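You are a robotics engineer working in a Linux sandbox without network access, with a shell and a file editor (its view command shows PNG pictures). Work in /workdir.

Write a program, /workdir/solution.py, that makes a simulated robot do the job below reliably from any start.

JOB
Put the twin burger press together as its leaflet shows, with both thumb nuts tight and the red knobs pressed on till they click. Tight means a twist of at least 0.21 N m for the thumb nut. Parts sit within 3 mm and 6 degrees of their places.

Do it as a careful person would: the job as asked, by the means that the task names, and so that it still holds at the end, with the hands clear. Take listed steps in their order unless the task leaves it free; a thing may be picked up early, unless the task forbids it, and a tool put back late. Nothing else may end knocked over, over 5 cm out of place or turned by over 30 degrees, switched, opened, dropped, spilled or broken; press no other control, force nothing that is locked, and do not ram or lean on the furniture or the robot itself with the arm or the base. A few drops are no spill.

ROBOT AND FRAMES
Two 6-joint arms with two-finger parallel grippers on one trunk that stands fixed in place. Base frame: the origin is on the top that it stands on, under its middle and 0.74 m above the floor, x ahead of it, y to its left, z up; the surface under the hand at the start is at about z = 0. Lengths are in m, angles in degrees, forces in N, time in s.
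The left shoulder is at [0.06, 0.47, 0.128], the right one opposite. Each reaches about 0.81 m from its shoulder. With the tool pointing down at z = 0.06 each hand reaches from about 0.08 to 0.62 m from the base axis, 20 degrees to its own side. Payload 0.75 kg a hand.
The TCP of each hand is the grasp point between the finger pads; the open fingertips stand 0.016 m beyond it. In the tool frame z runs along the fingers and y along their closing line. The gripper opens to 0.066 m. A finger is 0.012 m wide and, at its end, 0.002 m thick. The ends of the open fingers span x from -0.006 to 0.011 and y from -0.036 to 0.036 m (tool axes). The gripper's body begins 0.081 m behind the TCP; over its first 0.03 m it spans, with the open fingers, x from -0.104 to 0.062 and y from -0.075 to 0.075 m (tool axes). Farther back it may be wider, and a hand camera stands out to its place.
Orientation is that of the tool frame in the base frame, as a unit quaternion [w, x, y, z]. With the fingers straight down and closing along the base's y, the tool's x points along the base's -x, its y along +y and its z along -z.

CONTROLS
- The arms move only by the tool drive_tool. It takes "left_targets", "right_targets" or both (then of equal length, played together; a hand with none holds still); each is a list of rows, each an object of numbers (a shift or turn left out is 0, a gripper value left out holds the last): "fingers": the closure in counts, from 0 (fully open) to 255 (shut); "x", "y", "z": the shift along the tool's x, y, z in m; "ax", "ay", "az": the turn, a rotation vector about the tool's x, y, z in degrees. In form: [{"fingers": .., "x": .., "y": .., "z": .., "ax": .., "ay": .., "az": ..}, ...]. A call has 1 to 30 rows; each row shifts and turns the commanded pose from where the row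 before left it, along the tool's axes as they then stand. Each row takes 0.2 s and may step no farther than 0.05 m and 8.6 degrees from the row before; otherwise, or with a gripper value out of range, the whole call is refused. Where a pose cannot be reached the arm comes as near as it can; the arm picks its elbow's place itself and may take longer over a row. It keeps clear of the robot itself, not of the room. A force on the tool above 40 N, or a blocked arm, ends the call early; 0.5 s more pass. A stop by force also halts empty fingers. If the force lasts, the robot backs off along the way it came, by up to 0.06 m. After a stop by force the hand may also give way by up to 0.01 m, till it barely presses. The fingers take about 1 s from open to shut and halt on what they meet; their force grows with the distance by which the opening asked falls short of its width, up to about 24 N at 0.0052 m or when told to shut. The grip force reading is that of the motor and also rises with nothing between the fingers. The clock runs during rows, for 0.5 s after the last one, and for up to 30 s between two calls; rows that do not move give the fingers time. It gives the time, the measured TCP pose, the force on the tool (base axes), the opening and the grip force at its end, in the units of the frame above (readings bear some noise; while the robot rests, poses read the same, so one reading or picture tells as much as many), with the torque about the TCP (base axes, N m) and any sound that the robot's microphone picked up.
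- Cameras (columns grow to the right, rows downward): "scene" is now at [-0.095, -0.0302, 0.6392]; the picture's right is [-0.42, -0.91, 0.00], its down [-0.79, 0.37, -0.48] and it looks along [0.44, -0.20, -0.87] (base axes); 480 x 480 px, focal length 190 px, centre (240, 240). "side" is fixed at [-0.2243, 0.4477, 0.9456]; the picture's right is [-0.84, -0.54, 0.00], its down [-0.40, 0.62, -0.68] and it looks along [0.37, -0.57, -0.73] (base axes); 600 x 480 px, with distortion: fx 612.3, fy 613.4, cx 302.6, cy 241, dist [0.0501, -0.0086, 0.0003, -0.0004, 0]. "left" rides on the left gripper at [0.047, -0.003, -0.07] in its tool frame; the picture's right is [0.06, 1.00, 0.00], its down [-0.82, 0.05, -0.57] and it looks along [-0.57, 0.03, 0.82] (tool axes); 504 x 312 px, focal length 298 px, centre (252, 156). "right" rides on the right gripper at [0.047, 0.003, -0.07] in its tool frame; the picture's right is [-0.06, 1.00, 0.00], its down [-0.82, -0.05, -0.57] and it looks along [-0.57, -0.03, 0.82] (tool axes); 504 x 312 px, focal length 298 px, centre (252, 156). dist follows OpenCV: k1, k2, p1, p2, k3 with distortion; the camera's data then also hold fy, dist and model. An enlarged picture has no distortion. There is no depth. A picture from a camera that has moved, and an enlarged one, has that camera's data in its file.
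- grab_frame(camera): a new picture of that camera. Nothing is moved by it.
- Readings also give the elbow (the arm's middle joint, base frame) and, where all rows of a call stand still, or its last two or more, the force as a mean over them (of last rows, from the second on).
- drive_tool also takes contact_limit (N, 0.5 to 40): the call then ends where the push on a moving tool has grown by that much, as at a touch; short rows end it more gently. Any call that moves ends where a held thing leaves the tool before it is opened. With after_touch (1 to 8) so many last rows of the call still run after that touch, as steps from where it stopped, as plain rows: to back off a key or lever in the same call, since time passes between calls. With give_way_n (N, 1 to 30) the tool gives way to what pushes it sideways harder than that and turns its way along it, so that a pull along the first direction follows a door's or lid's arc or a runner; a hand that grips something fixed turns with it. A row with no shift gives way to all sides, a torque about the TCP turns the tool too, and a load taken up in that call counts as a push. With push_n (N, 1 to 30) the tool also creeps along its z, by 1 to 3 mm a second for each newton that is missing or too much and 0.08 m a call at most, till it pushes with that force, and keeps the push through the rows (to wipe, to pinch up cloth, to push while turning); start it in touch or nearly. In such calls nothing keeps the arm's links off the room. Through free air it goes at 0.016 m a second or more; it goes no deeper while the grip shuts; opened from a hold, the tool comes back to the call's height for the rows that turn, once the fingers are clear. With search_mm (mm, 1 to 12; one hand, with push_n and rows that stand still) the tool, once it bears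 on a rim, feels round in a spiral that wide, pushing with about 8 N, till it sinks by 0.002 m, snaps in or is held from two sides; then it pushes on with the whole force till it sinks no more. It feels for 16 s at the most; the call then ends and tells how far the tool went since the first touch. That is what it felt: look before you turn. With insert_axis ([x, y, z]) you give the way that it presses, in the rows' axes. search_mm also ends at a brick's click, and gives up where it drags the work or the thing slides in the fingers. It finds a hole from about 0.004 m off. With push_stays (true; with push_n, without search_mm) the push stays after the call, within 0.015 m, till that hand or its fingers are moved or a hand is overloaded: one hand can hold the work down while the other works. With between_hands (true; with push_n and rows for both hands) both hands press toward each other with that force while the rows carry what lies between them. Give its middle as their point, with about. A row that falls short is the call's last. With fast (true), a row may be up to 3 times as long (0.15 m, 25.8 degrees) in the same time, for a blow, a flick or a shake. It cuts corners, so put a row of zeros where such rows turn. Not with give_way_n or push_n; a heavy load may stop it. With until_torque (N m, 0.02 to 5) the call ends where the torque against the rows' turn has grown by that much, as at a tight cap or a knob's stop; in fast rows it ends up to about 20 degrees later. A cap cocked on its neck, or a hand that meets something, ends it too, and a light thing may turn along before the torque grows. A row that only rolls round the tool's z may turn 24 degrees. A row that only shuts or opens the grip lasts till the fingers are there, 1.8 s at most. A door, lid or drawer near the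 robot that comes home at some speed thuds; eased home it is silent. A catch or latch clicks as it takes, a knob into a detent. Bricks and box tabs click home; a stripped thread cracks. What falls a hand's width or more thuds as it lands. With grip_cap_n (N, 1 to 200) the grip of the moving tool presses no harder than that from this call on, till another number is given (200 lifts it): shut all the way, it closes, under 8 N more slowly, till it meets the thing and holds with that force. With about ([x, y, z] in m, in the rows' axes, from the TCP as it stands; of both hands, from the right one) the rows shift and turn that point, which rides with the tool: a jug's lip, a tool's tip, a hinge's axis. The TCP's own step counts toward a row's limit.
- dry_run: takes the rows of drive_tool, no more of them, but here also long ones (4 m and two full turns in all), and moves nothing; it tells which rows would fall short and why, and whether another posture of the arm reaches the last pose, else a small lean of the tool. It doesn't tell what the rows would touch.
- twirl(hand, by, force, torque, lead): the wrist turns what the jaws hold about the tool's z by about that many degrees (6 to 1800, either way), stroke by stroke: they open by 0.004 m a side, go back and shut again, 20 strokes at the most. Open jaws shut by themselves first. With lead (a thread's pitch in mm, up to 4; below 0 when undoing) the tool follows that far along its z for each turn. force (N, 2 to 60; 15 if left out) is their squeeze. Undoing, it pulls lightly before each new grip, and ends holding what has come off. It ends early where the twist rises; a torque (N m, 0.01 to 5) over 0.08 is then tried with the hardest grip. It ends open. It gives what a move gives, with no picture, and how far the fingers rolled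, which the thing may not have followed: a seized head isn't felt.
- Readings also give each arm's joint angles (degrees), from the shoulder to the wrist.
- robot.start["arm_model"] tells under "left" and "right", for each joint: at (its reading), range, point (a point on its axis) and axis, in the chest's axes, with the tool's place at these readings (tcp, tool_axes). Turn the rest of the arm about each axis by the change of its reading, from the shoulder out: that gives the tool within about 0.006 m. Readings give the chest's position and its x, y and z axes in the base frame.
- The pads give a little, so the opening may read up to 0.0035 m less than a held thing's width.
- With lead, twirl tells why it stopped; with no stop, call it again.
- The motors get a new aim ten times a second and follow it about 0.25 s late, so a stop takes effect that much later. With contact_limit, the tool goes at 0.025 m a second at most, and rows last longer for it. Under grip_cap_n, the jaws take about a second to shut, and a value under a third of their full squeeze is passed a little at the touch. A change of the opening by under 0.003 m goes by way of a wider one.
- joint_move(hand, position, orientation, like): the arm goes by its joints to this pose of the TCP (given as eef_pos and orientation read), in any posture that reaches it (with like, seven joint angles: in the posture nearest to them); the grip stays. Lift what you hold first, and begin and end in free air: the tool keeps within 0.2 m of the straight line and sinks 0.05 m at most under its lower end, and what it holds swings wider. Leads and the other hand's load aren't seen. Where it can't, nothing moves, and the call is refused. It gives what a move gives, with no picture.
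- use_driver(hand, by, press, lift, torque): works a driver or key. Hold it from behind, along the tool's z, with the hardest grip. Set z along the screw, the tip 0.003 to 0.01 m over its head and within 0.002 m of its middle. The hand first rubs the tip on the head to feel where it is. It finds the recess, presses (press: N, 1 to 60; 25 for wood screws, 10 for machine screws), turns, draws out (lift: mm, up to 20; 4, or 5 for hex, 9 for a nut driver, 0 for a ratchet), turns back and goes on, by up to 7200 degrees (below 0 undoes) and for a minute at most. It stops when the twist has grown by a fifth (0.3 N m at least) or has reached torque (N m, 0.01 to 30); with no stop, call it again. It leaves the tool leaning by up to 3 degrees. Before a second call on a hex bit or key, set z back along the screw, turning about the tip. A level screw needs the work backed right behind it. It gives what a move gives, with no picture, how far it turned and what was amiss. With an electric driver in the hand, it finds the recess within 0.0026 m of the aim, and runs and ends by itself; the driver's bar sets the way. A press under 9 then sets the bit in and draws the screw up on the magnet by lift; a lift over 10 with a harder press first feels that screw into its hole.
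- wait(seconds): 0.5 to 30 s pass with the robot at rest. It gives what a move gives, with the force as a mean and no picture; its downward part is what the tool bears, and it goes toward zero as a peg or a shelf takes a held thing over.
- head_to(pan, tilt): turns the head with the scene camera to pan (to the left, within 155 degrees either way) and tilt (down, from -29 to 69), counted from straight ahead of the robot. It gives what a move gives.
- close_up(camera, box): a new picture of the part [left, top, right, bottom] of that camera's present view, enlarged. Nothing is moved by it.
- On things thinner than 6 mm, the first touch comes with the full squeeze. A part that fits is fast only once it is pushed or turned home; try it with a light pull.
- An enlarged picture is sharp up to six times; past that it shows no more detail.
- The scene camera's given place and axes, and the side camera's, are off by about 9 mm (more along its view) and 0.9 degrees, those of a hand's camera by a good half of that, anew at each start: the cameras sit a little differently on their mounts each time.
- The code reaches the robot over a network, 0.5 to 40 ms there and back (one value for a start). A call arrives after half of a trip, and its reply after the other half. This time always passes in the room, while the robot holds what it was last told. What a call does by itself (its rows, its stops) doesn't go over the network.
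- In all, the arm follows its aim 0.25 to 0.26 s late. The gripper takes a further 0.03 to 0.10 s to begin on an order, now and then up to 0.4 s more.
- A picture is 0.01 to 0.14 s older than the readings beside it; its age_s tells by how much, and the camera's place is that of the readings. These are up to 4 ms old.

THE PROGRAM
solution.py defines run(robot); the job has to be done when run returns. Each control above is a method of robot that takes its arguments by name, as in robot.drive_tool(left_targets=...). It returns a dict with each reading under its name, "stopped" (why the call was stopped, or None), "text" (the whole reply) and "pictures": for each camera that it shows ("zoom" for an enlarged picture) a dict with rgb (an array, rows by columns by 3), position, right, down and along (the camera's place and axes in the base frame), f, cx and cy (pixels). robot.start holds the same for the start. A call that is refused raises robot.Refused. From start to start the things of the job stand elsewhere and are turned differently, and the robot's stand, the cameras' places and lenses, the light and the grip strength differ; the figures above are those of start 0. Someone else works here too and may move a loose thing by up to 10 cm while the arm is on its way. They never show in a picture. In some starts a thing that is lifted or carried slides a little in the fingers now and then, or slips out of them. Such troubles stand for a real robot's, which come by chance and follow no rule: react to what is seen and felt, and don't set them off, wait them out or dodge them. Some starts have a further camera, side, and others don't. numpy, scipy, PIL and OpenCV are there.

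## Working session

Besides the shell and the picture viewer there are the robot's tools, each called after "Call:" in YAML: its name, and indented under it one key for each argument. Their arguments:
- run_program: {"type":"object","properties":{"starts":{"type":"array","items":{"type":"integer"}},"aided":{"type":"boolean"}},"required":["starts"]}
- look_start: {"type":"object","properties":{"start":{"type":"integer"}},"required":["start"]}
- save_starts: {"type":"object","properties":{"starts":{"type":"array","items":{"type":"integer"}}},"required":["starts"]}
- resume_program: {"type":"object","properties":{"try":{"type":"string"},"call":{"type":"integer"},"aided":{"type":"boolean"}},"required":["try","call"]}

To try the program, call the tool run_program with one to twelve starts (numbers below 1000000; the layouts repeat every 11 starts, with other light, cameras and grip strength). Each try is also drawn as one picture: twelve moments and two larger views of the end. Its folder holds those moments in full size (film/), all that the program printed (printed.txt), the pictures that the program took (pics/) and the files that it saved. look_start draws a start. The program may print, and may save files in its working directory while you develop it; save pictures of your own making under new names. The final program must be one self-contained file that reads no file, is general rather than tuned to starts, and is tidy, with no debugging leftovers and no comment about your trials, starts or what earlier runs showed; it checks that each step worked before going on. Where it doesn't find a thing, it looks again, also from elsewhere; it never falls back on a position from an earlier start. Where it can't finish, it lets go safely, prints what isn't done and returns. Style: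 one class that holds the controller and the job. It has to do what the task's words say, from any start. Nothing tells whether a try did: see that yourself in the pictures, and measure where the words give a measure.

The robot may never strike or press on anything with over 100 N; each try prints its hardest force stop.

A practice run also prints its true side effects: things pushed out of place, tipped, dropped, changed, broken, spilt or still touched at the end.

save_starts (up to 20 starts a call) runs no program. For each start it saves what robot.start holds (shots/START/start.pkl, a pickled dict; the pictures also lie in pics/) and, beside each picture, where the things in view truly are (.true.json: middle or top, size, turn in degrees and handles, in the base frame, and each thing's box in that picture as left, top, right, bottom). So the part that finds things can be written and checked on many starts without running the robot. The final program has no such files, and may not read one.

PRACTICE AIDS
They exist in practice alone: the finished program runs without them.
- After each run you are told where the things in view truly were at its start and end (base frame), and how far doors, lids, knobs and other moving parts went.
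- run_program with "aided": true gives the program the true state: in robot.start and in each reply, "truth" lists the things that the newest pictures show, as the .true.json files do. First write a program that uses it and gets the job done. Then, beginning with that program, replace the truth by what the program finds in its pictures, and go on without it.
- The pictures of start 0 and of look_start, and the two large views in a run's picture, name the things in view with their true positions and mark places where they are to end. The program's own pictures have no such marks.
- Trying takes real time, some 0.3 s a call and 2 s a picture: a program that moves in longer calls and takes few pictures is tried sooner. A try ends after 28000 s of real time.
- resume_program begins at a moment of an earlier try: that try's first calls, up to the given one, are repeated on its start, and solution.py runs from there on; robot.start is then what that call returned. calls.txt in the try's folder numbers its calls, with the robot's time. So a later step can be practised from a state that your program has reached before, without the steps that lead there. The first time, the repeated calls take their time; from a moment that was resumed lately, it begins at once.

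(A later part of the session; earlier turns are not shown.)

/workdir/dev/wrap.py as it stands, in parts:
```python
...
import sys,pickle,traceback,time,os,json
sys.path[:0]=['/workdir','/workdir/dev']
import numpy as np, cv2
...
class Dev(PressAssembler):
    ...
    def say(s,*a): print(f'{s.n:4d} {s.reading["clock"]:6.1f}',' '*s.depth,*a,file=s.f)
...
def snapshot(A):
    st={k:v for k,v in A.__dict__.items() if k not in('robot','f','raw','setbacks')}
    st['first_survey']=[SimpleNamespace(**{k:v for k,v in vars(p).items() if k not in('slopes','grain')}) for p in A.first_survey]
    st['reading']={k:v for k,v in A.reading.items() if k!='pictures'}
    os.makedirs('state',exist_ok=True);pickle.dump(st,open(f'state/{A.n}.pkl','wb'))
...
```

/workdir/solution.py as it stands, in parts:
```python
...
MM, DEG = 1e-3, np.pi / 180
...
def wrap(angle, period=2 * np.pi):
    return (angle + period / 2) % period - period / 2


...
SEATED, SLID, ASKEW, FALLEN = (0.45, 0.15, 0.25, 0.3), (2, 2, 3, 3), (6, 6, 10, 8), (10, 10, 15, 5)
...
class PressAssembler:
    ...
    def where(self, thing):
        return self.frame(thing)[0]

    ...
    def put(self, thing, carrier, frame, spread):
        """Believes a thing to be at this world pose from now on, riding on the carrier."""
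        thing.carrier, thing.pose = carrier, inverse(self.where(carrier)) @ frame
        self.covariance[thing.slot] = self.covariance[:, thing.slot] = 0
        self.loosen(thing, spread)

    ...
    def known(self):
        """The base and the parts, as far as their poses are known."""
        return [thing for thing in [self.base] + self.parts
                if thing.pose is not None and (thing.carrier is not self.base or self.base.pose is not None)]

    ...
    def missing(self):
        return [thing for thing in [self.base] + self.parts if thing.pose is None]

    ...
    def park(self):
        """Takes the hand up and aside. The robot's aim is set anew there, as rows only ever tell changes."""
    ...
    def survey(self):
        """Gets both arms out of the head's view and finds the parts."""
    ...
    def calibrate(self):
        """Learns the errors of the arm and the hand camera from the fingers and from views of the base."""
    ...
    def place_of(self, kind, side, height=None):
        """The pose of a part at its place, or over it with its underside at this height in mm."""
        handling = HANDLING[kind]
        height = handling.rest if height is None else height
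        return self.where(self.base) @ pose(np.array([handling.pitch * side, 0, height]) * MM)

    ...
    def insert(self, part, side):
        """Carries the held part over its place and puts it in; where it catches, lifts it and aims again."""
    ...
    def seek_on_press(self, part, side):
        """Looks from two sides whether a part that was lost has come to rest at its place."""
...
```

View /workdir/m1.png

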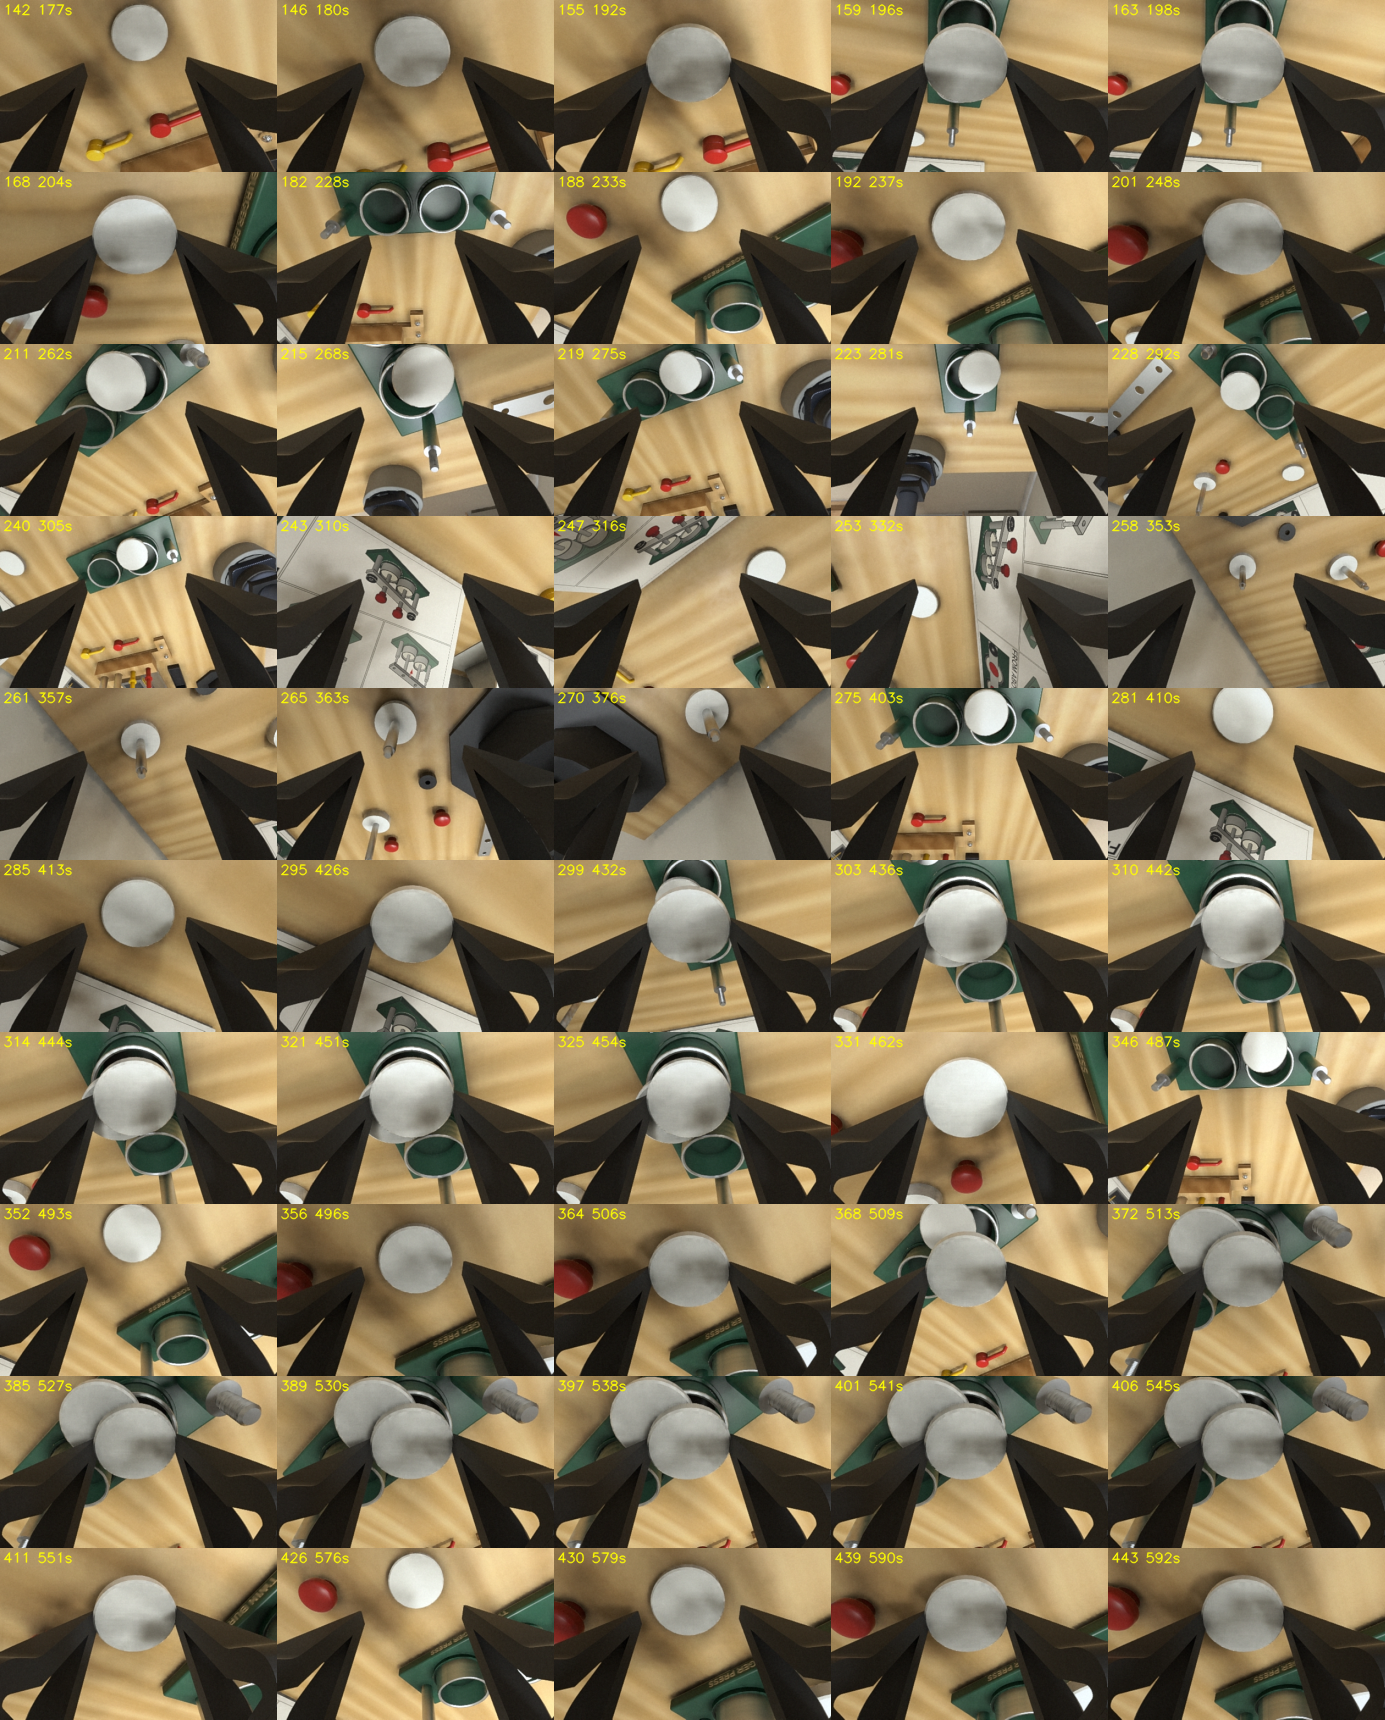

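View /workdir/m2.png

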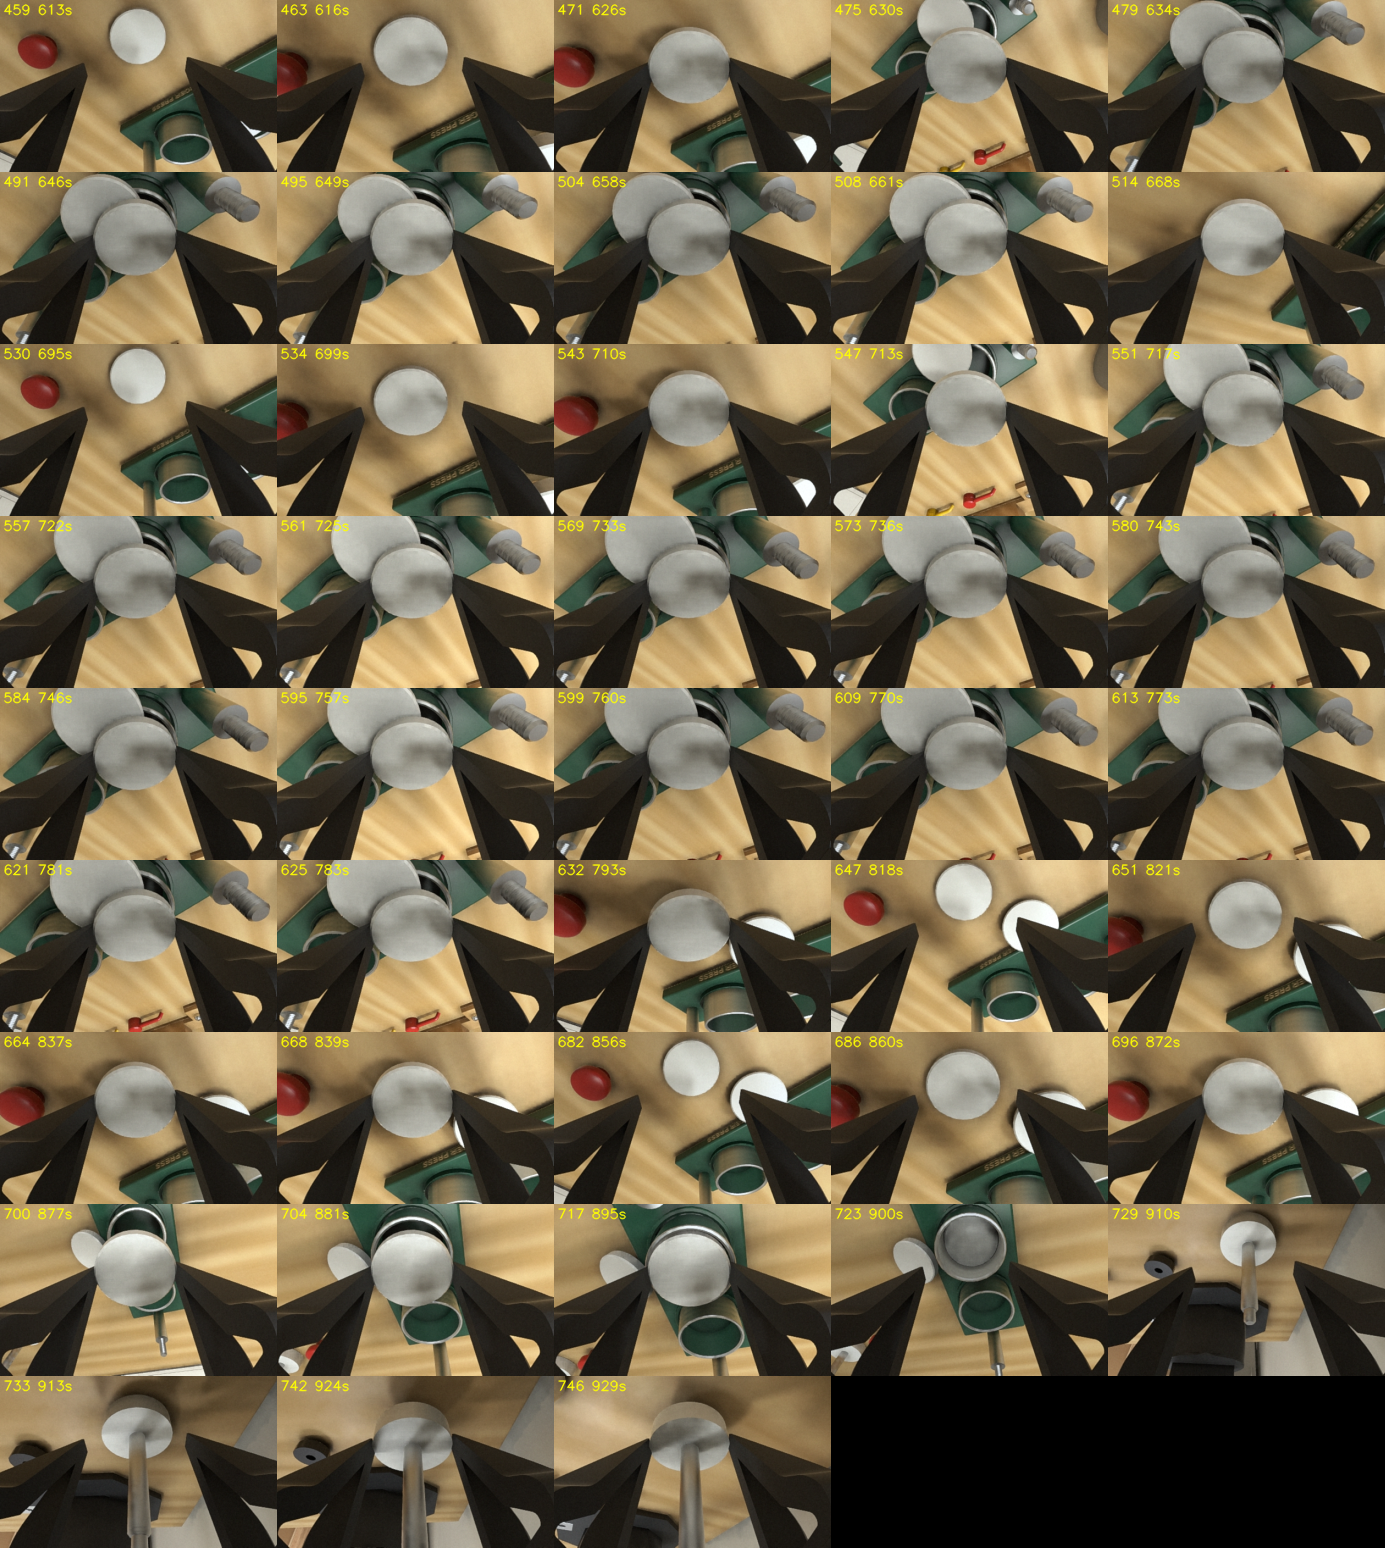

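```bash
cd /workdir; sed -n 95,333p src/b_est.py
```

```text
        doubt = np.array([side * MM, side * MM, up * MM, tilt * DEG, tilt * DEG, spin * DEG])
        self.covariance[thing.slot, thing.slot] += np.diag(doubt ** 2 + 1e-12)

    def beliefs(self):
        return self.errors.copy(), [thing.pose for thing in self.things]

    def believe(self, beliefs, change=None):
        errors, poses = beliefs
        change = np.zeros(len(self.covariance)) if change is None else change
        self.errors = errors + change[:len(errors)]
        for thing, old in zip(self.things, poses):
            thing.pose = None if old is None else old @ pose(*change[thing.slot].reshape(2, 3))

    # ---- fitting edge models to pictures ----

    def develop(self, shot, from_hand):
        """A picture with its colour gradients and the posture in which it was taken."""
        rgb = np.sqrt(np.asarray(shot["rgb"], np.float32) * 255)
        smooth = cv2.GaussianBlur(rgb, (0, 0), 0.9)
        dx, dy = (cv2.Scharr(smooth, -1, *order) / 32 for order in ((1, 0), (0, 1)))
        noise = 0.3 + 0.8 * np.median(np.sqrt((dx * dx + dy * dy).sum(2)))
        dx, dy = dx / noise, dy / noise
        grain = np.dstack([(dx * dx - dy * dy).sum(2), (2 * dx * dy).sum(2)])
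        given = pose(shot["position"], Rotation.from_matrix(
            np.column_stack([shot["right"], shot["down"], shot["along"]])).as_rotvec())
        return SimpleNamespace(
            rgb=np.asarray(shot["rgb"]), given=given, focal=shot["f"], size=np.array(rgb.shape[1::-1]),
            centre=np.array([shot["cx"], shot["cy"]]) - 0.5, opening=self.opening(),
            joints=self.posture() if from_hand else None, slopes=(dx, dy),
            grain=grain / (np.linalg.norm(grain, axis=2, keepdims=True) + 12))

    @staticmethod
    def project(picture, camera, points):
        local = apply(inverse(camera), points)
        return picture.centre + picture.focal * local[..., :2] / np.maximum(local[..., 2:], 0.004)

    def open_view(self, picture):
        """A mask: 2 where the view is open, 1 where the fingers cover it and 0 along the picture's edge."""
        mask = np.full(picture.size[::-1] - 6, 2, np.uint8)
        if picture.joints is not None:
            camera = inverse(self.hand(picture.joints)[0]) @ self.camera(picture)[0]
            for side in 1, -1:
                corners = (FINGER * MM + picture.opening / 2 * EY) * [1, side, 1]
                hull = cv2.convexHull(self.project(picture, camera, corners).astype(np.int32) - 3)
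                cv2.fillConvexPoly(mask, hull, 1)
                cv2.polylines(mask, [hull], True, 1, int(picture.focal / 40) + 1)
        return np.pad(mask, 3)

    @staticmethod
    def blocked(solid, starts, eye, margin):
        """Which sight lines from these points to the eye pass through the solid grown by the margin."""
        ways = eye - starts + 1e-9

        def between(axis, low, high):
            ends = np.array([low - margin - starts[:, axis], high + margin - starts[:, axis]]) / ways[:, axis]
            return ends.min(0), ends.max(0)

        def within(x, radius):
            offset, square = starts[:, :2] - [x, 0], (ways[:, :2] ** 2).sum(1)
            middle = -(offset * ways[:, :2]).sum(1) / square
            half = np.sqrt(np.maximum(middle ** 2 - ((offset ** 2).sum(1) - radius ** 2) / square, 0))
            return middle - half, middle + half

        def overlap(*spans):
            return np.max([s[0] for s in spans], 0).clip(0), np.min([s[1] for s in spans], 0).clip(None, 1)

        hit = np.zeros(len(starts), bool)
        for x, radius, bore, low, high in solid.tubes:
            enter, leave = overlap(within(x, radius + margin), between(2, low, high))
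            first, last = within(x, np.maximum(bore - margin, 0) * (bore > 0))
            hit |= (enter < leave) & ((enter < first) | (leave > last))
        if solid.slab is not None:
            x, y, z = solid.slab
            enter, leave = overlap(between(0, -x, x), between(1, -y, y), between(2, 0, z))
            hit |= enter < leave
        return hit

    def edges_of(self, thing, picture, eye):
        """The samples of a thing's edges that make its outline from this eye: where they are, which way is
        outward, and how the state moves them that way."""
        frame, slopes = self.frame(thing, picture.joints)
        points, tangents, first, second, rounding = np.split(thing.shape.edges, [3, 6, 9, 12], 1)
        if thing.kind == "fingers":
            points = points + np.sign(points * EY) * (picture.opening / 2 - HALF_GAP * MM)
        across = unit(np.cross(tangents, apply(inverse(frame), eye) - points))
        across[(across * (first + second)).sum(1) < 0] *= -1
        seen = ((across * first).sum(1) >= 0) & ((across * second).sum(1) >= 0)
        points, across = apply(frame, points + rounding * across)[seen], across[seen] @ frame[:3, :3].T
        return points, across, np.hstack([across, np.cross(points, across)]) @ slopes, thing.shape.features[seen]

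    def outline(self, picture, thing, mask):
        """The thing's visible edge samples in the picture; the base's take in the parts that are fitted to it."""
        camera, camera_slopes = self.camera(picture)
        members = [thing] + [part for part in self.fitted.values() if part.carrier is thing]
        edges = [self.edges_of(member, picture, camera[:3, 3]) for member in members]
        owners = np.repeat([member.number for member in members], [len(edge[0]) for edge in edges])
        points, across, slopes, features = (np.concatenate(column) for column in zip(*edges))
        pixels = self.project(picture, camera, points)
        seen = sample(mask, pixels[None])[0] > (thing.kind != "fingers")
        seen[seen] = ~self.blocked(FOOT, points[seen] - FOOT_PLACE, camera[:3, 3] - FOOT_PLACE, 0)
        for other in self.known():
            if seen.any():
                local = inverse(self.frame(other, picture.joints)[0])
                margin = np.where(owners[seen] == other.number, -0.4, 1.8 if other.carrier == "hand" else 0.8) * MM
                seen[seen] = ~self.blocked(other.shape, apply(local, points[seen]), apply(local, camera[:3, 3]), margin)
        points, across = points[seen], across[seen]
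        normals = across @ camera[:3, :2]
        depths = (points - camera[:3, 3]) @ camera[:3, 2]
        return SimpleNamespace(
            pixels=pixels[seen], normals=unit(normals), scale=depths * np.linalg.norm(normals, axis=1) / picture.focal,
            slopes=slopes[seen] - np.hstack([across, np.cross(points, across)]) @ camera_slopes,
            features=(features + FEATURES * owners)[seen])

    @staticmethod
    def nearest_edges(picture, outline, reach):
        """For each sample, the offset of the best edge within reach along its normal, and its weight."""
        normals = outline.normals[:, None]
        reach = np.maximum(reach / outline.scale, 1.5)[:, None]
        steps = np.arange(-np.ceil(reach.max()) - 1, np.ceil(reach.max()) + 1.1, 0.5)
        dx, dy = (sample(slope, outline.pixels[:, None] + steps[:, None] * normals) for slope in picture.slopes)
        across = np.linalg.norm(dx * normals[..., :1] + dy * normals[..., 1:], axis=-1)
        along = np.linalg.norm(dy * normals[..., :1] - dx * normals[..., 1:], axis=-1)
        before, here, after = across[:, :-2], across[:, 1:-1], across[:, 2:]
        offsets = steps[1:-1] + 0.25 * (before - after) / np.minimum(before - 2 * here + after, -1e-6)
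        clear = (here - 1.5 * along[:, 1:-1] - 0.7).clip(0) * (here >= before) * (here > after) * (abs(offsets) < reach)
        weights = clear / (clear + 2)
        best = np.arange(len(reach)), (weights * np.exp(-1.5 * (steps[1:-1] / reach) ** 2)).argmax(1)
        return offsets[best].clip(-99, 99) * outline.scale, weights[best]

    @staticmethod
    def best_shifts(picture, outline, reach, groups):
        """Shifts each group of samples as a whole to where it meets most edges; gives offsets and weights."""
        scale, count = np.median(outline.scale), int(np.clip(reach / MM, 6, 20))
        field = cv2.GaussianBlur(picture.grain, (0, 0), 0.6 * reach / count / scale)
        steps = np.linspace(-1, 1, 2 * count + 1) * reach / scale
        shifts = np.dstack(np.meshgrid(steps, steps)).reshape(-1, 2)
        shifts = shifts[np.linalg.norm(shifts, axis=1) <= steps[-1]]
        x, y = outline.normals.T
        met = np.einsum("nsk,nk->ns", sample(field, outline.pixels[:, None] + shifts),
                        np.column_stack([x * x - y * y, 2 * x * y]))
        offsets, weights = np.zeros((2, len(x)))
        for members in (groups == group for group in np.unique(groups)):
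            score = met[members].mean(0) * (1 - 0.2 * (shifts ** 2).sum(1) / steps[-1] ** 2)
            offsets[members] = outline.normals[members] @ shifts[score.argmax()] * outline.scale[members]
            weights[members] = np.clip(3 * score.max(), 0, 1) * min(1, 30 / members.sum(), members.sum() / 12)
        return offsets, weights

    def match(self, pictures, thing, reach):
        """Moves the beliefs to where the thing's edges show, each sought up to reach from where it is expected.

        Returns the share of the expected edges that show, and the covariance that goes with the result.
        """
        start, change = self.beliefs(), np.zeros(len(self.covariance))
        stages = [("whole", reach)]
        stages += [("features", window * MM) for window in (14, 10, 7, 5, 3.5, 2.5) if window * MM < reach / 2]
        stages += [("samples", window * MM) for window in (1.6, 1.2, 0.9, 0.7, 0.5, 0.5)]
        masks = [self.open_view(picture) for picture in pictures]
        for stage, window in stages:
            rows, found = [], np.zeros((2, FEATURES * len(self.things)))
            for picture, mask in zip(pictures, masks):
                outline = self.outline(picture, thing, mask)
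                if len(outline.scale) < 6:
                    continue
                if stage == "samples":
                    offsets, weights = self.nearest_edges(picture, outline, window)
                    found += [np.bincount(outline.features, hits, found.shape[1]) for hits in (weights > 0.25, None)]
                else:
                    offsets, weights = self.best_shifts(picture, outline, window, outline.features * (stage != "whole"))
                noise = np.hypot(0.4 * MM if stage == "samples" else window / 5, 1.5 * outline.scale)
                rows.append((outline.slopes, offsets + outline.slopes @ change, weights / noise ** 2,
                             np.maximum(window / 4, outline.scale)))
            if not rows:
                return 0, self.covariance
            slopes, offsets, weights, slack = (np.concatenate(column) for column in zip(*rows))
            trust = weights
            for _ in range(4):
                information = slopes.T @ (slopes * trust[:, None])
                posterior = np.linalg.solve(np.eye(len(change)) + self.covariance @ information, self.covariance)
                change = posterior @ (slopes.T @ (trust * offsets))
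                trust = weights / (1 + ((offsets - slopes @ change) / slack) ** 2)
            self.believe(start, change)
        counts = np.minimum(found[1], 25)
        share = (counts * found[0] / np.maximum(found[1], 1)).sum() / max(counts.sum(), 20)
        return share, (posterior + posterior.T) / 2

    def fit(self, pictures, thing, reach, enough=0.65):
        """Takes over the match if the thing shows enough of its edges, and tells whether it did."""
        start = self.beliefs()
        share, covariance = self.match(pictures, thing, reach)
        if share >= enough:
            self.covariance = covariance
        else:
            self.believe(start)
        return share >= enough

    def follow_up(self, pictures, thing, *doubts):
        """Fits a thing that may have moved. A greater doubt counts only where it explains clearly more."""
        enough = 0.6 if thing.carrier == "hand" else min(CERTAIN[thing.kind] + 0.05, 0.65)
        start, prior, result = self.beliefs(), self.covariance, None
        for doubt in doubts:
            if enough < 0.93:
                self.covariance = prior.copy()
                self.loosen(thing, doubt)
                share, covariance = self.match(pictures, thing, (2.5 + 2 * doubt[0]) * MM)
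                if share >= enough:
                    enough, result = share + 0.08, (self.beliefs(), covariance)
                self.believe(start)
        beliefs, self.covariance = result or (start, prior)
        self.believe(beliefs)
        return result is not None

    def try_poses(self, pictures, thing, frames, doubt, fewest=0):
        """Matches a thing from each of these world poses, without believing any. Of the one that explains
        most edges, and has more than the fewest samples in view, gives the share that shows and its pose."""
        start, prior, results = self.beliefs(), self.covariance, []
        reach = (2.5 + 2 * doubt[0] + doubt[2] * DEG * HANDLING[thing.kind].height) * MM
        for frame in frames:
            self.covariance = 0 * prior
            self.put(thing, thing.carrier, frame, doubt)
            share, frame = self.match(pictures, thing, reach)[0], self.where(thing)
            count = self.samples_in_view(pictures, thing)
            if count > fewest and apply(frame, thing.shape.hull)[:, 2].min() > -5 * MM:
                results.append(((share - 0.6) * count, share, frame))
        self.covariance = prior
        self.believe(start)
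        return max(results, key=lambda result: result[0], default=(0, 0, None))[1:]

    def samples_in_view(self, pictures, thing):
        return sum(len(self.outline(picture, thing, self.open_view(picture)).pixels) for picture in pictures)

    def guess(self, pictures, thing, carrier, frames, doubt, enough=0.7):
        """Fits the thing from the first of these world poses at which it shows; it is forgotten if none does."""
        for frame in frames:
            self.put(thing, carrier, frame, doubt)
            if self.fit(pictures, thing, (2.5 + 2 * doubt[0]) * MM, enough):
                return True
        self.forget(thing)
        return False
```

```bash
cd /workdir; sed -n '203,210p' runs/065_start107/calls.txt; grep -n -E "FACES|FALLEN|CERTAIN|ATTITUDES|LYING|HANDLING =|SEATED|ASKEW" src/a_head.py; sed -n '/^HANDLING/,/^}/p;/^FACES/,/}/p;/^SHAPES/,/^}/p' src/a_head.py; sed -n 1,94p src/b_est.py
```

```text
203 248.3 s dry_run
204 252.8 s drive_tool
205 254.1 s drive_tool
206 255.2 s drive_tool
207 256.8 s drive_tool
208 258.3 s drive_tool
209 258.4 s dry_run
210 262.3 s drive_tool
149:FACES = {"base": ("green", 17, (105, 45)), "bridge": ("pale", 10, (102, 14)), "plunger": ("pale", 13, 26),
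157:HANDLING = {kind: SimpleNamespace(**dict(zip(
179:CERTAIN = {"base": 0.55, "ring": 0.62, "disc": 0.62, "plunger": 0.45, "bridge": 0.75, "nut": 0.7, "knob": 0.76}
182:STEADY, NUDGED, LYING = (0.25, 0.1, 0.25, 0.25), (0.8, 0, 0, 0.5), (8, 0.05, 0.05, 4)
183:SEATED, SLID, ASKEW, FALLEN = (0.45, 0.15, 0.25, 0.3), (2, 2, 3, 3), (6, 6, 10, 8), (10, 10, 15, 5)
186:ATTITUDES = [(yaw, tilt) for tilt in np.linspace(0, np.pi, 9)
SHAPES = {
    "fingers": shape([finger(1), finger(-1)]),
    "base": shape(
        border(104.85, 44.8, 16.85, 1, 2.55)
        + [np.vstack([rim(30.5, 17.4, x), rim(32.1, 22.85, x), rim(34.2, 22.85, x)]) for x in SEATS]
        + [np.vstack([rim(8.05, 80.25, x), rim(3, 102.3, x), rod(7.95, 30, 76, x), rod(3.95, 84, 99, x)])
           for x in POSTS],
        [(x, 34.5, 31, 17, 22) for x in SEATS] + [(x, 8, 0, 17, 80) for x in POSTS]
        + [(x, 3.7, 0, 80, 101.5) for x in POSTS], (103.8, 43.8, 16)),
    "ring": shape([np.vstack([rim(29.75, 32.05), rim(27, 31), rim(27, 1.2), rod(30.15, 3, 29)])],
                  [(0, 30, 27, 0, 31)]),
    "disc": shape([np.vstack([rim(26.2, 10.1, 0, 1, 2.1), rim(26.2, -0.1, 0, -1, 2.1)])], [(0, 25.6, 0, 0.6, 9.4)]),
    "plunger": shape([np.vstack([rim(26.3, 16), rim(26.3, 0.1, 0, -1, 2)]),
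                      np.vstack([rod(6, 22, 78), rim(6.05, 80.9, 0, 1), rod(4, 83, 92), rim(2.8, 94.6)])],
                     [(0, 25.8, 0, 1, 16), (0, 6, 0, 16, 80), (0, 3.8, 0, 80, 93)]),
    "bridge": shape(border(101.95, 13.85, 9.75) + [rim(6.8, 9.75, x) for x in SEATS]
                    + [rim(4.65, 9.75, x) for x in POSTS], slab=(102, 14, 10)),
    "nut": shape([np.vstack([rim(14.55, 15.05), rim(4.15, 15.05), rim(14.3, 4.3, 0, -1), rim(8.7, 0), rim(4.75, 0)])],
                 [(0, 14.3, 4.2, 4.5, 15), (0, 8.7, 3.6, 0, 4.5)]),
    "knob": shape([np.vstack([rim(15.8, 23.85, 0, 1, 3.3), rim(15.8, 12.9, 0, -1, 1.5), rim(9.7, 0), rim(4.4, 0),
                              rod(9.7, 2, 10)])],
                  [(0, 15.3, 0, 13.5, 22), (0, 9.7, 0, 0, 13.5)]),
}
FACES = {"base": ("green", 17, (105, 45)), "bridge": ("pale", 10, (102, 14)), "plunger": ("pale", 13, 26),
         "disc": ("pale", 10, 26), "ring": ("pale", 32, 28.5), "nut": ("dark", 12, 15), "knob": ("red", 19, 16)}
HANDLING = {kind: SimpleNamespace(**dict(zip(
    ("width", "height", "grip", "slack", "leans", "gates", "depth", "rest", "pitch", "mate"), row)))
    for kind, row in {
        "ring": (60, 32, 15, 6, (-18, 18), (23,), 17, 17, 36, None),
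        "disc": (52, 10, 4.6, 4, (-3, 3), (49,), 46.2, 17, 36, "ring"),
        "plunger": (12, 95, 48, 12, (-6, 18), (49,), 27, 27, 36, "ring"),
        "bridge": (28, 10, 2.5, 12, (-18, 18), (121.5, 108, 102), 80, 80, 0, None),
        "nut": (29.5, 15, 6.5, 12, (-12, 12), (102.3,), 98.5, 90, 88, None),
        "knob": (32, 26, 13, 12, (-6, 6), (121.5,), 115, 111.5, 36, "plunger")}.items()}
STEPS = [(kind, side) for kind, handling in HANDLING.items() for side in ((1, -1) if handling.pitch else (0,))]

# The width of a plunger's pin, the height at which its rod ends, and the grips that serve where the usual
# one is out of reach.
PIN_WIDTH, ROD_END, HIGH_GRIPS = 8, 81, (66, 88)

# The nuts' thread pitch in mm, the push of a touch in N, and how far the bridge is drawn out of a tight spot.
THREAD, TOUCH, PULL = 1.25, 5, 0.06

# In N m: the twist that is tight, that aimed at, the wrist's own drag and the most that its reading is off.
TIGHT, TWIST, DRAG, JITTER = 0.21, 0.3, 0.04, 0.12

# The share of its edges that a newly found thing must show.
CERTAIN = {"base": 0.55, "ring": 0.62, "disc": 0.62, "plunger": 0.45, "bridge": 0.75, "nut": 0.7, "knob": 0.76}

# Doubts about a pose: sideways and upward in mm, tilt and turn in degrees.
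STEADY, NUDGED, LYING = (0.25, 0.1, 0.25, 0.25), (0.8, 0, 0, 0.5), (8, 0.05, 0.05, 4)
SEATED, SLID, ASKEW, FALLEN = (0.45, 0.15, 0.25, 0.3), (2, 2, 3, 3), (6, 6, 10, 8), (10, 10, 15, 5)

# The ways in which a fallen part may point: headings and tilts.
ATTITUDES = [(yaw, tilt) for tilt in np.linspace(0, np.pi, 9)
             for yaw in np.linspace(0, 2 * np.pi, int(16 * np.sin(tilt)) + 1, endpoint=False)]

SHOULDER = np.array([0.06, -0.47, 0.128])
LINKS = np.array([SHOULDER, [0, 0, 0], [0.05955, 0, 0.3], [0, 0, 0.3], [0, 0, 0], [0, 0, 0]])
AXES = np.array([EZ, EY, EY, EZ, EY, EZ])
TOOL_LENGTH, TIP, OPEN = 0.2, 0.016, 0.066
PINCH = np.array([0.003, 0, TIP])
STILL = {"z": 0.}
MOUNT = pose([0.0473, 0.0028, -0.07], np.array([-26.88, -28.52, 90.17]) * DEG)

# The outline of one finger in the tool's frame, with y counted outward from its pad.
FINGER = np.array([[-26, 6.7, -52], [-1.55, -0.15, 15.8], [8.55, -0.05, 15.9], [8.3, 1.7, 15.9], [15.2, 18.2, -20],
                   [25.8, 6.8, -46.7], [22, 34, -50]])

# The joints' working ranges, and how far each must be led to overcome its friction.
LIMITS = np.array([[-90, -100, 24, -170, 12, -170], [130, 66, 172, 170, 122, 170]]) * DEG
FRICTION = np.array([0.13, 0.8, 0.36, 0.16, 0.22, 0.18]) * DEG

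# Balls (x, y, z, radius) that enclose a finger, with y counted from its pad, and the rest of the hand.
FINGER_BALLS = np.array([[0.5, 1.5, 14, 2], [6.5, 1.5, 14, 2], [-2, 4.5, 3, 4], [7, 4.5, 3, 4], [-4, 8, -12, 7],
                         [7, 8, -12, 7], [-8, 13, -30, 11], [9, 13, -30, 11], [-12, 18, -55, 15], [12, 18, -55, 15]])
HAND_BALLS = np.array([[x, y, -97, 17] for x in (-25, 10) for y in (-60, -30, 0, 30, 60)]
                      + [[47, 0, -77, 16], [-80, 0, -106, 27], [-55, 0, -115, 25], [0, 0, -135, 36], [0, 0, -195, 36]])

# Those that enclose the back of the elbow, in metres in the upper arm's frame.
ELBOW_BALLS = np.array([[0, -0.04, 0.3, 0.024], [0, 0.04, 0.3, 0.024]])

# The arm's foot, whose rim stands clear of the table.
FOOT_RADIUS, FOOT_PLACE = 125, SHOULDER * [1, 1, 0]
FOOT = shape([rim(FOOT_RADIUS, 14)], [(0, FOOT_RADIUS - 4, 0, 14, 30)])

# The robot's own shoulder and neck: x, y, radius and height.
COLUMNS = np.array([[0.06, -0.47, 0.108, 0.09], [0.06, -0.47, 0.07, 0.17], [-0.06, -0.47, 0.055, 0.09],
                    [0, 0, 0.048, 0.04], [-0.01, 0, 0.035, 0.7]])

# Where the filter's state keeps the errors of the arm's joints and of the two cameras' mounts.
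# Six entries for each thing follow.
JOINTS, HAND_CAMERA, HEAD_CAMERA = slice(0, 6), slice(6, 12), slice(12, 18)

# The map of the table: rows run along x and columns along y.
CELL = 1.5 * MM
MAP_X, MAP_Y = np.arange(-0.12, 0.70, CELL), np.arange(-0.76, 0.32, CELL)
GRID = np.dstack(np.meshgrid(MAP_X, MAP_Y, 0, indexing="ij"))
WORK_AREA = (abs(GRID[..., 0] - 0.28) < 0.36) & (GRID[..., 1] < 0.24)
VOXEL = 4 * CELL


def chain(joints):
    """The frames of the arm's six joints and of the tool; joints may be a stack of postures."""
    joints = np.asarray(joints)
    frame, frames = np.eye(4), []
    for link, axis, angle in zip(LINKS, AXES, np.moveaxis(joints, -1, 0)):
        step = np.tile(pose(link), angle.shape + (1, 1))
        i, j = (0, 1) if axis[2] else (2, 0)
        step[..., i, i] = step[..., j, j] = np.cos(angle)
        step[..., j, i], step[..., i, j] = np.sin(angle), -np.sin(angle)
        frame = frame @ step
        frames.append(frame)
    return frames + [frame @ pose(TOOL_LENGTH * EZ)]


def solve_arm(tool):
    """The elbow-up posture for a tool pose, or for a stack of them; stretched where out of reach."""
    wrist = tool[..., :3, 3] - TOOL_LENGTH * tool[..., :3, 2] - SHOULDER
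    upper, fore, crank = np.linalg.norm(LINKS[2]), LINKS[3, 2], np.arctan2(LINKS[2, 0], LINKS[2, 2])
    waist, out = np.arctan2(wrist[..., 1], wrist[..., 0]), np.hypot(wrist[..., 0], wrist[..., 1])
    bend = np.arccos(np.clip((out ** 2 + wrist[..., 2] ** 2 - upper ** 2 - fore ** 2) / (2 * upper * fore), -1, 1))
    pitch = np.arctan2(out, wrist[..., 2]) - np.arctan2(fore * np.sin(bend), upper + fore * np.cos(bend))
    arm = np.stack([waist, pitch - crank, bend + crank], -1)
    forearm = chain(np.concatenate([arm, 0 * arm], -1))[2]
    rest = np.swapaxes(forearm[..., :3, :3], -1, -2) @ tool[..., :3, :3]
    hand = [np.arctan2(rest[..., 1, 2], rest[..., 0, 2]), np.arccos(np.clip(rest[..., 2, 2], -1, 1)),
            np.arctan2(rest[..., 2, 1], -rest[..., 2, 0])]
    return np.concatenate([arm, np.stack(hand, -1)], -1)


def blend(start, end, count):
    """Poses on the straight way from one to another, the first left out."""
    turn = turn_of(inverse(start) @ end)
    return np.array([pose((end - start)[:3, 3] * share) @ start @ pose(turn=turn * share)
                     for share in np.arange(1, count + 1) / count])


def pointing(place, yaw, lean=0., local=(0, 0, 0)):
    """The tool pose, fingers down, that has its point local at this place; a lean tips them along the yaw."""
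    return pose(place, yaw * EZ) @ pose(turn=(np.pi - lean) * EY) @ pose(-np.asarray(local))


def sample(image, points):
    """Interpolated values of an image at points given as (column, row)."""
    points = np.asarray(points, np.float32)
    return cv2.remap(image, points[..., 0], points[..., 1], cv2.INTER_LINEAR)


class PressAssembler:
    def __init__(self, robot):
        self.robot, self.setbacks = robot, (RuntimeError, ValueError, robot.Refused)
        self.reading = robot.start
        self.errors = np.zeros(HEAD_CAMERA.stop)
        self.covariance = np.diag(np.r_[np.array([2, 1, 0.6, 4, 1.8, 1.8]) * DEG, [5 * MM] * 3, [0.6 * DEG] * 3,
                                        [10 * MM] * 3, [1 * DEG] * 3] ** 2)
        self.things, self.fitted = [], {}
        self.fingers = self.add("fingers")
        self.put(self.fingers, "hand", self.where("hand"), (0.1, 0.1, 0.1, 0.1))
        self.seen_from = self.posture()
        self.aim, self.sense, self.lag = self.tool_reading(), np.zeros(6), np.zeros(6)
        self.clicked = False
        self.wall, self.first_survey, self.clutter, self.room = pose(SHOULDER - 0.13 * EY), None, None, None
        self.base = self.add("base")
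        self.parts = [self.add(kind) for kind in FACES for step in STEPS if step[0] == kind]

    def call(self, control, **arguments):
        reply = getattr(self.robot, control)(**arguments)
        if "right_eef_pos" in reply:
            self.reading = reply
        self.clicked |= any(sound in str(reply.get("heard")) for sound in ("snap", "click"))
        return reply

    # ---- what the robot believes ----

    def tool_reading(self, hand="right"):
        w, x, y, z = self.reading[hand + "_orientation"]
        return pose(self.reading[hand + "_eef_pos"], Rotation.from_quat([x, y, z, w]).as_rotvec())

    def posture(self):
        return solve_arm(self.tool_reading())

    def hand(self, joints=None):
        """The tool's true pose at these joint readings, and its twists by the filter's state."""
        joints = self.posture() if joints is None else joints
        frames = chain(joints + self.errors[JOINTS])
        slopes = np.zeros((6, len(self.covariance)))
        slopes[:, JOINTS] = np.column_stack([twists(f)[:, 3:] @ axis for f, axis in zip(frames, AXES)])
        return frames[-1], slopes

    def frame(self, thing, joints=None):
        """A thing's pose in the world, and its twists. It rests on the table, on a thing or in the hand."""
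        if thing is None:
            return np.eye(4), np.zeros((6, len(self.covariance)))
        if thing == "hand":
            return self.hand(joints)
        carrier, slopes = self.frame(thing.carrier, joints)
        frame = carrier @ thing.pose
        slopes[:, thing.slot] += twists(frame)
        return frame, slopes

    def where(self, thing):
        return self.frame(thing)[0]

    def camera(self, picture):
        if picture.joints is None:
            frame, slopes, slot = picture.given, self.frame(None)[1], HEAD_CAMERA
        else:
            (frame, slopes), slot = self.hand(picture.joints), HAND_CAMERA
            frame = frame @ MOUNT
        frame = frame @ pose(*self.errors[slot].reshape(2, 3))
        slopes[:, slot] += twists(frame)
        return frame, slopes

    def add(self, kind):
        size = len(self.covariance)
        self.covariance = np.pad(self.covariance, (0, 6))
        thing = SimpleNamespace(kind=kind, shape=SHAPES[kind], number=len(self.things), slot=slice(size, size + 6),
                                carrier=None, pose=None, last_seen=None)
        self.things.append(thing)
        return thing

    def put(self, thing, carrier, frame, spread):
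        """Believes a thing to be at this world pose from now on, riding on the carrier."""
        thing.carrier, thing.pose = carrier, inverse(self.where(carrier)) @ frame
        self.covariance[thing.slot] = self.covariance[:, thing.slot] = 0
        self.loosen(thing, spread)

    def forget(self, thing):
        if thing.pose is not None:
            thing.last_seen, thing.carrier, thing.pose = self.where(thing), None, None

    def known(self):
        """The base and the parts, as far as their poses are known."""
        return [thing for thing in [self.base] + self.parts
                if thing.pose is not None and (thing.carrier is not self.base or self.base.pose is not None)]

    def held(self):
        return next((part for part in self.parts if part.carrier == "hand"), None)

    def loosen(self, thing, spread):
        """Adds doubt to a pose: sideways and upward in mm, then tilt and turn in degrees."""
        side, up, tilt, spin = spread
```

```bash
cd /workdir; cat > dev/b5.py <<'E'
import sys
sys.path.insert(0,'/workdir/dev')
import wrap
from wrap import *
def setup(A):
    A.survey()
    rings=[p for p in A.parts if p.kind=='ring']
    for side,ring in zip((1,-1),rings):
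        A.put(ring,A.base,A.place_of('ring',side),SEATED);A.fitted['ring',side]=ring
    A.calibrate()
    A.say('missing',[t.kind for t in A.missing()],[(t.kind,(A.where(t)[:3,3]/MM).round()) for t in A.known()])
    A.park()
    snapshot(A)
def job(A):
    setup(A)
    disc=[p for p in A.missing() if p.kind=='disc'][0]
    side=min((1,-1),key=lambda s:A.place_of('disc',s)[0,3])
    disc.last_seen=A.place_of('disc',side,115)
    keep=[]
    old=A.hand_pictures
    def hp(*t):
        r=old(*t);keep.append((A.n,r[0]));return r
    A.hand_pictures=hp
    A.seek_on_press(disc,side)
    del A.hand_pictures
    pickle.dump(keep,open('keep.pkl','wb'))
    snapshot(A)
def run(robot): wrap.run(robot,job)
E
printf "import sys\nsys.path.insert(0,'/workdir/dev')\nfrom b5 import run\n" > solution.py
```

```text
(no output)
```

Call:
resume_program:
  try: "065_start107"
  call: 208

```text
start 107: the program crashed; ended at 258 s after 0 calls; force stops 0; side effects: none; picture: runs/066_start107/film.png
truly, at the start (base frame, m): press base middle [0.211, -0.104, 0.051], turned 1.0 degrees; press bridge middle [0.085, -0.288, 0.005], turned 87.0 degrees; mould ring middle [0.39, -0.023, 0.016], turned -26.0 degrees; mould disc middle [0.432, -0.178, 0.005], turned 141.0 degrees; press plunger middle [0.312, -0.355, 0.047], turned 84.0 degrees; mould ring middle [0.437, -0.334, 0.016], turned 105.0 degrees; mould disc middle [0.297, 0.008, 0.005], turned 84.0 degrees; press plunger middle [0.23, -0.541, 0.047], turned -53.0 degrees; thumb nut middle [0.457, -0.443, 0.008], turned -173.0 degrees; push knob middle [0.184, -0.352, 0.013], turned 67.0 degrees; thumb nut middle [0.201, -0.442, 0.008], turned 54.0 degrees; push knob middle [0.3, -0.28, 0.013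], turned -126.0 degrees; pump spout middle [0.309, 0.128, 0.011], turned -90.0 degrees; pump plunger middle [0.275, 0.215, 0.061], turned 90.0 degrees; pump plunger middle [0.323, 0.215, 0.061], turned 90.0 degrees; pump barrel middle [0.371, 0.215, 0.067], turned 90.0 degrees
truly, at the end (base frame, m): press base middle [0.211, -0.104, 0.051], turned 1.0 degrees; press bridge middle [0.085, -0.288, 0.005], turned 87.0 degrees; mould ring middle [0.174, -0.104, 0.033], turned -36.0 degrees; mould disc middle [0.432, -0.178, 0.005], turned 141.0 degrees; press plunger middle [0.312, -0.355, 0.047], turned 84.0 degrees; mould ring middle [0.247, -0.104, 0.033], turned -135.0 degrees; mould disc middle [0.184, -0.119, 0.054], turned -45.0 degrees; press plunger middle [0.23, -0.541, 0.047], turned -53.0 degrees; thumb nut middle [0.457, -0.443, 0.008], turned -173.0 degrees; push knob middle [0.184, -0.352, 0.013], turned 67.0 degrees; thumb nut middle [0.201, -0.442, 0.008], turned 54.0 degrees; push knob middle [0.3, -0.28, 0.013], turned -126.0 degrees; mustard jar middle [0.34, 0.515, 0.053], turned -93.0 degrees; ketchup jar middle [0.24, 0.515, 0.053], turned -86.0 degrees; pump stand middle [0.333, 0.36, 0.02], turned -90.0 degrees; drip pan middle [0.216, 0.36, 0.008], turned -92.0 degrees
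Traceback (most recent call last):
  File "/workdir/dev/b5.py", line 28, in run
    def run(robot): wrap.run(robot,job)
                    ^^^^^^^^
AttributeError: 'function' object has no attribute 'run'
```

```bash
cd /workdir; sed -i 's/^import wrap$/from wrap import run as run0/; s/wrap.run(robot,job)/run0(robot,job)/' dev/b5.py
```

```text
(no output)
```

Call:
resume_program:
  try: "065_start107"
  call: 208

```text
start 107: the program ran to its end; ended at 355 s after 63 calls; force stops 0; side effects: none; picture: runs/067_start107/film.png
truly, at the start (base frame, m): press base middle [0.211, -0.104, 0.051], turned 1.0 degrees; press bridge middle [0.085, -0.288, 0.005], turned 87.0 degrees; mould ring middle [0.39, -0.023, 0.016], turned -26.0 degrees; mould disc middle [0.432, -0.178, 0.005], turned 141.0 degrees; press plunger middle [0.312, -0.355, 0.047], turned 84.0 degrees; mould ring middle [0.437, -0.334, 0.016], turned 105.0 degrees; mould disc middle [0.297, 0.008, 0.005], turned 84.0 degrees; press plunger middle [0.23, -0.541, 0.047], turned -53.0 degrees; thumb nut middle [0.457, -0.443, 0.008], turned -173.0 degrees; push knob middle [0.184, -0.352, 0.013], turned 67.0 degrees; thumb nut middle [0.201, -0.442, 0.008], turned 54.0 degrees; push knob middle [0.3, -0.28, 0.013], turned -126.0 degrees; pump spout middle [0.309, 0.128, 0.011], turned -90.0 degrees; pump plunger middle [0.275, 0.215, 0.061], turned 90.0 degrees; pump plunger middle [0.323, 0.215, 0.061], turned 90.0 degrees; pump barrel middle [0.371, 0.215, 0.067], turned 90.0 degrees
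truly, at the end (base frame, m): press base middle [0.211, -0.104, 0.051], turned 1.0 degrees; press bridge middle [0.085, -0.288, 0.005], turned 87.0 degrees; mould ring middle [0.174, -0.104, 0.033], turned -36.0 degrees; mould disc middle [0.432, -0.178, 0.005], turned 141.0 degrees; press plunger middle [0.312, -0.355, 0.047], turned 84.0 degrees; mould ring middle [0.247, -0.104, 0.033], turned -135.0 degrees; mould disc middle [0.184, -0.119, 0.054], turned -45.0 degrees; press plunger middle [0.23, -0.541, 0.047], turned -53.0 degrees; thumb nut middle [0.457, -0.443, 0.008], turned -173.0 degrees; push knob middle [0.184, -0.352, 0.013], turned 67.0 degrees; thumb nut middle [0.201, -0.442, 0.008], turned 54.0 degrees; push knob middle [0.3, -0.28, 0.013], turned -126.0 degrees; mustard jar middle [0.34, 0.515, 0.053], turned -93.0 degrees; ketchup jar middle [0.24, 0.515, 0.053], turned -86.0 degrees; pump stand middle [0.333, 0.36, 0.02], turned -90.0 degrees; screw collar middle [0.325, 0.603, 0.009], turned 90.0 degrees
```

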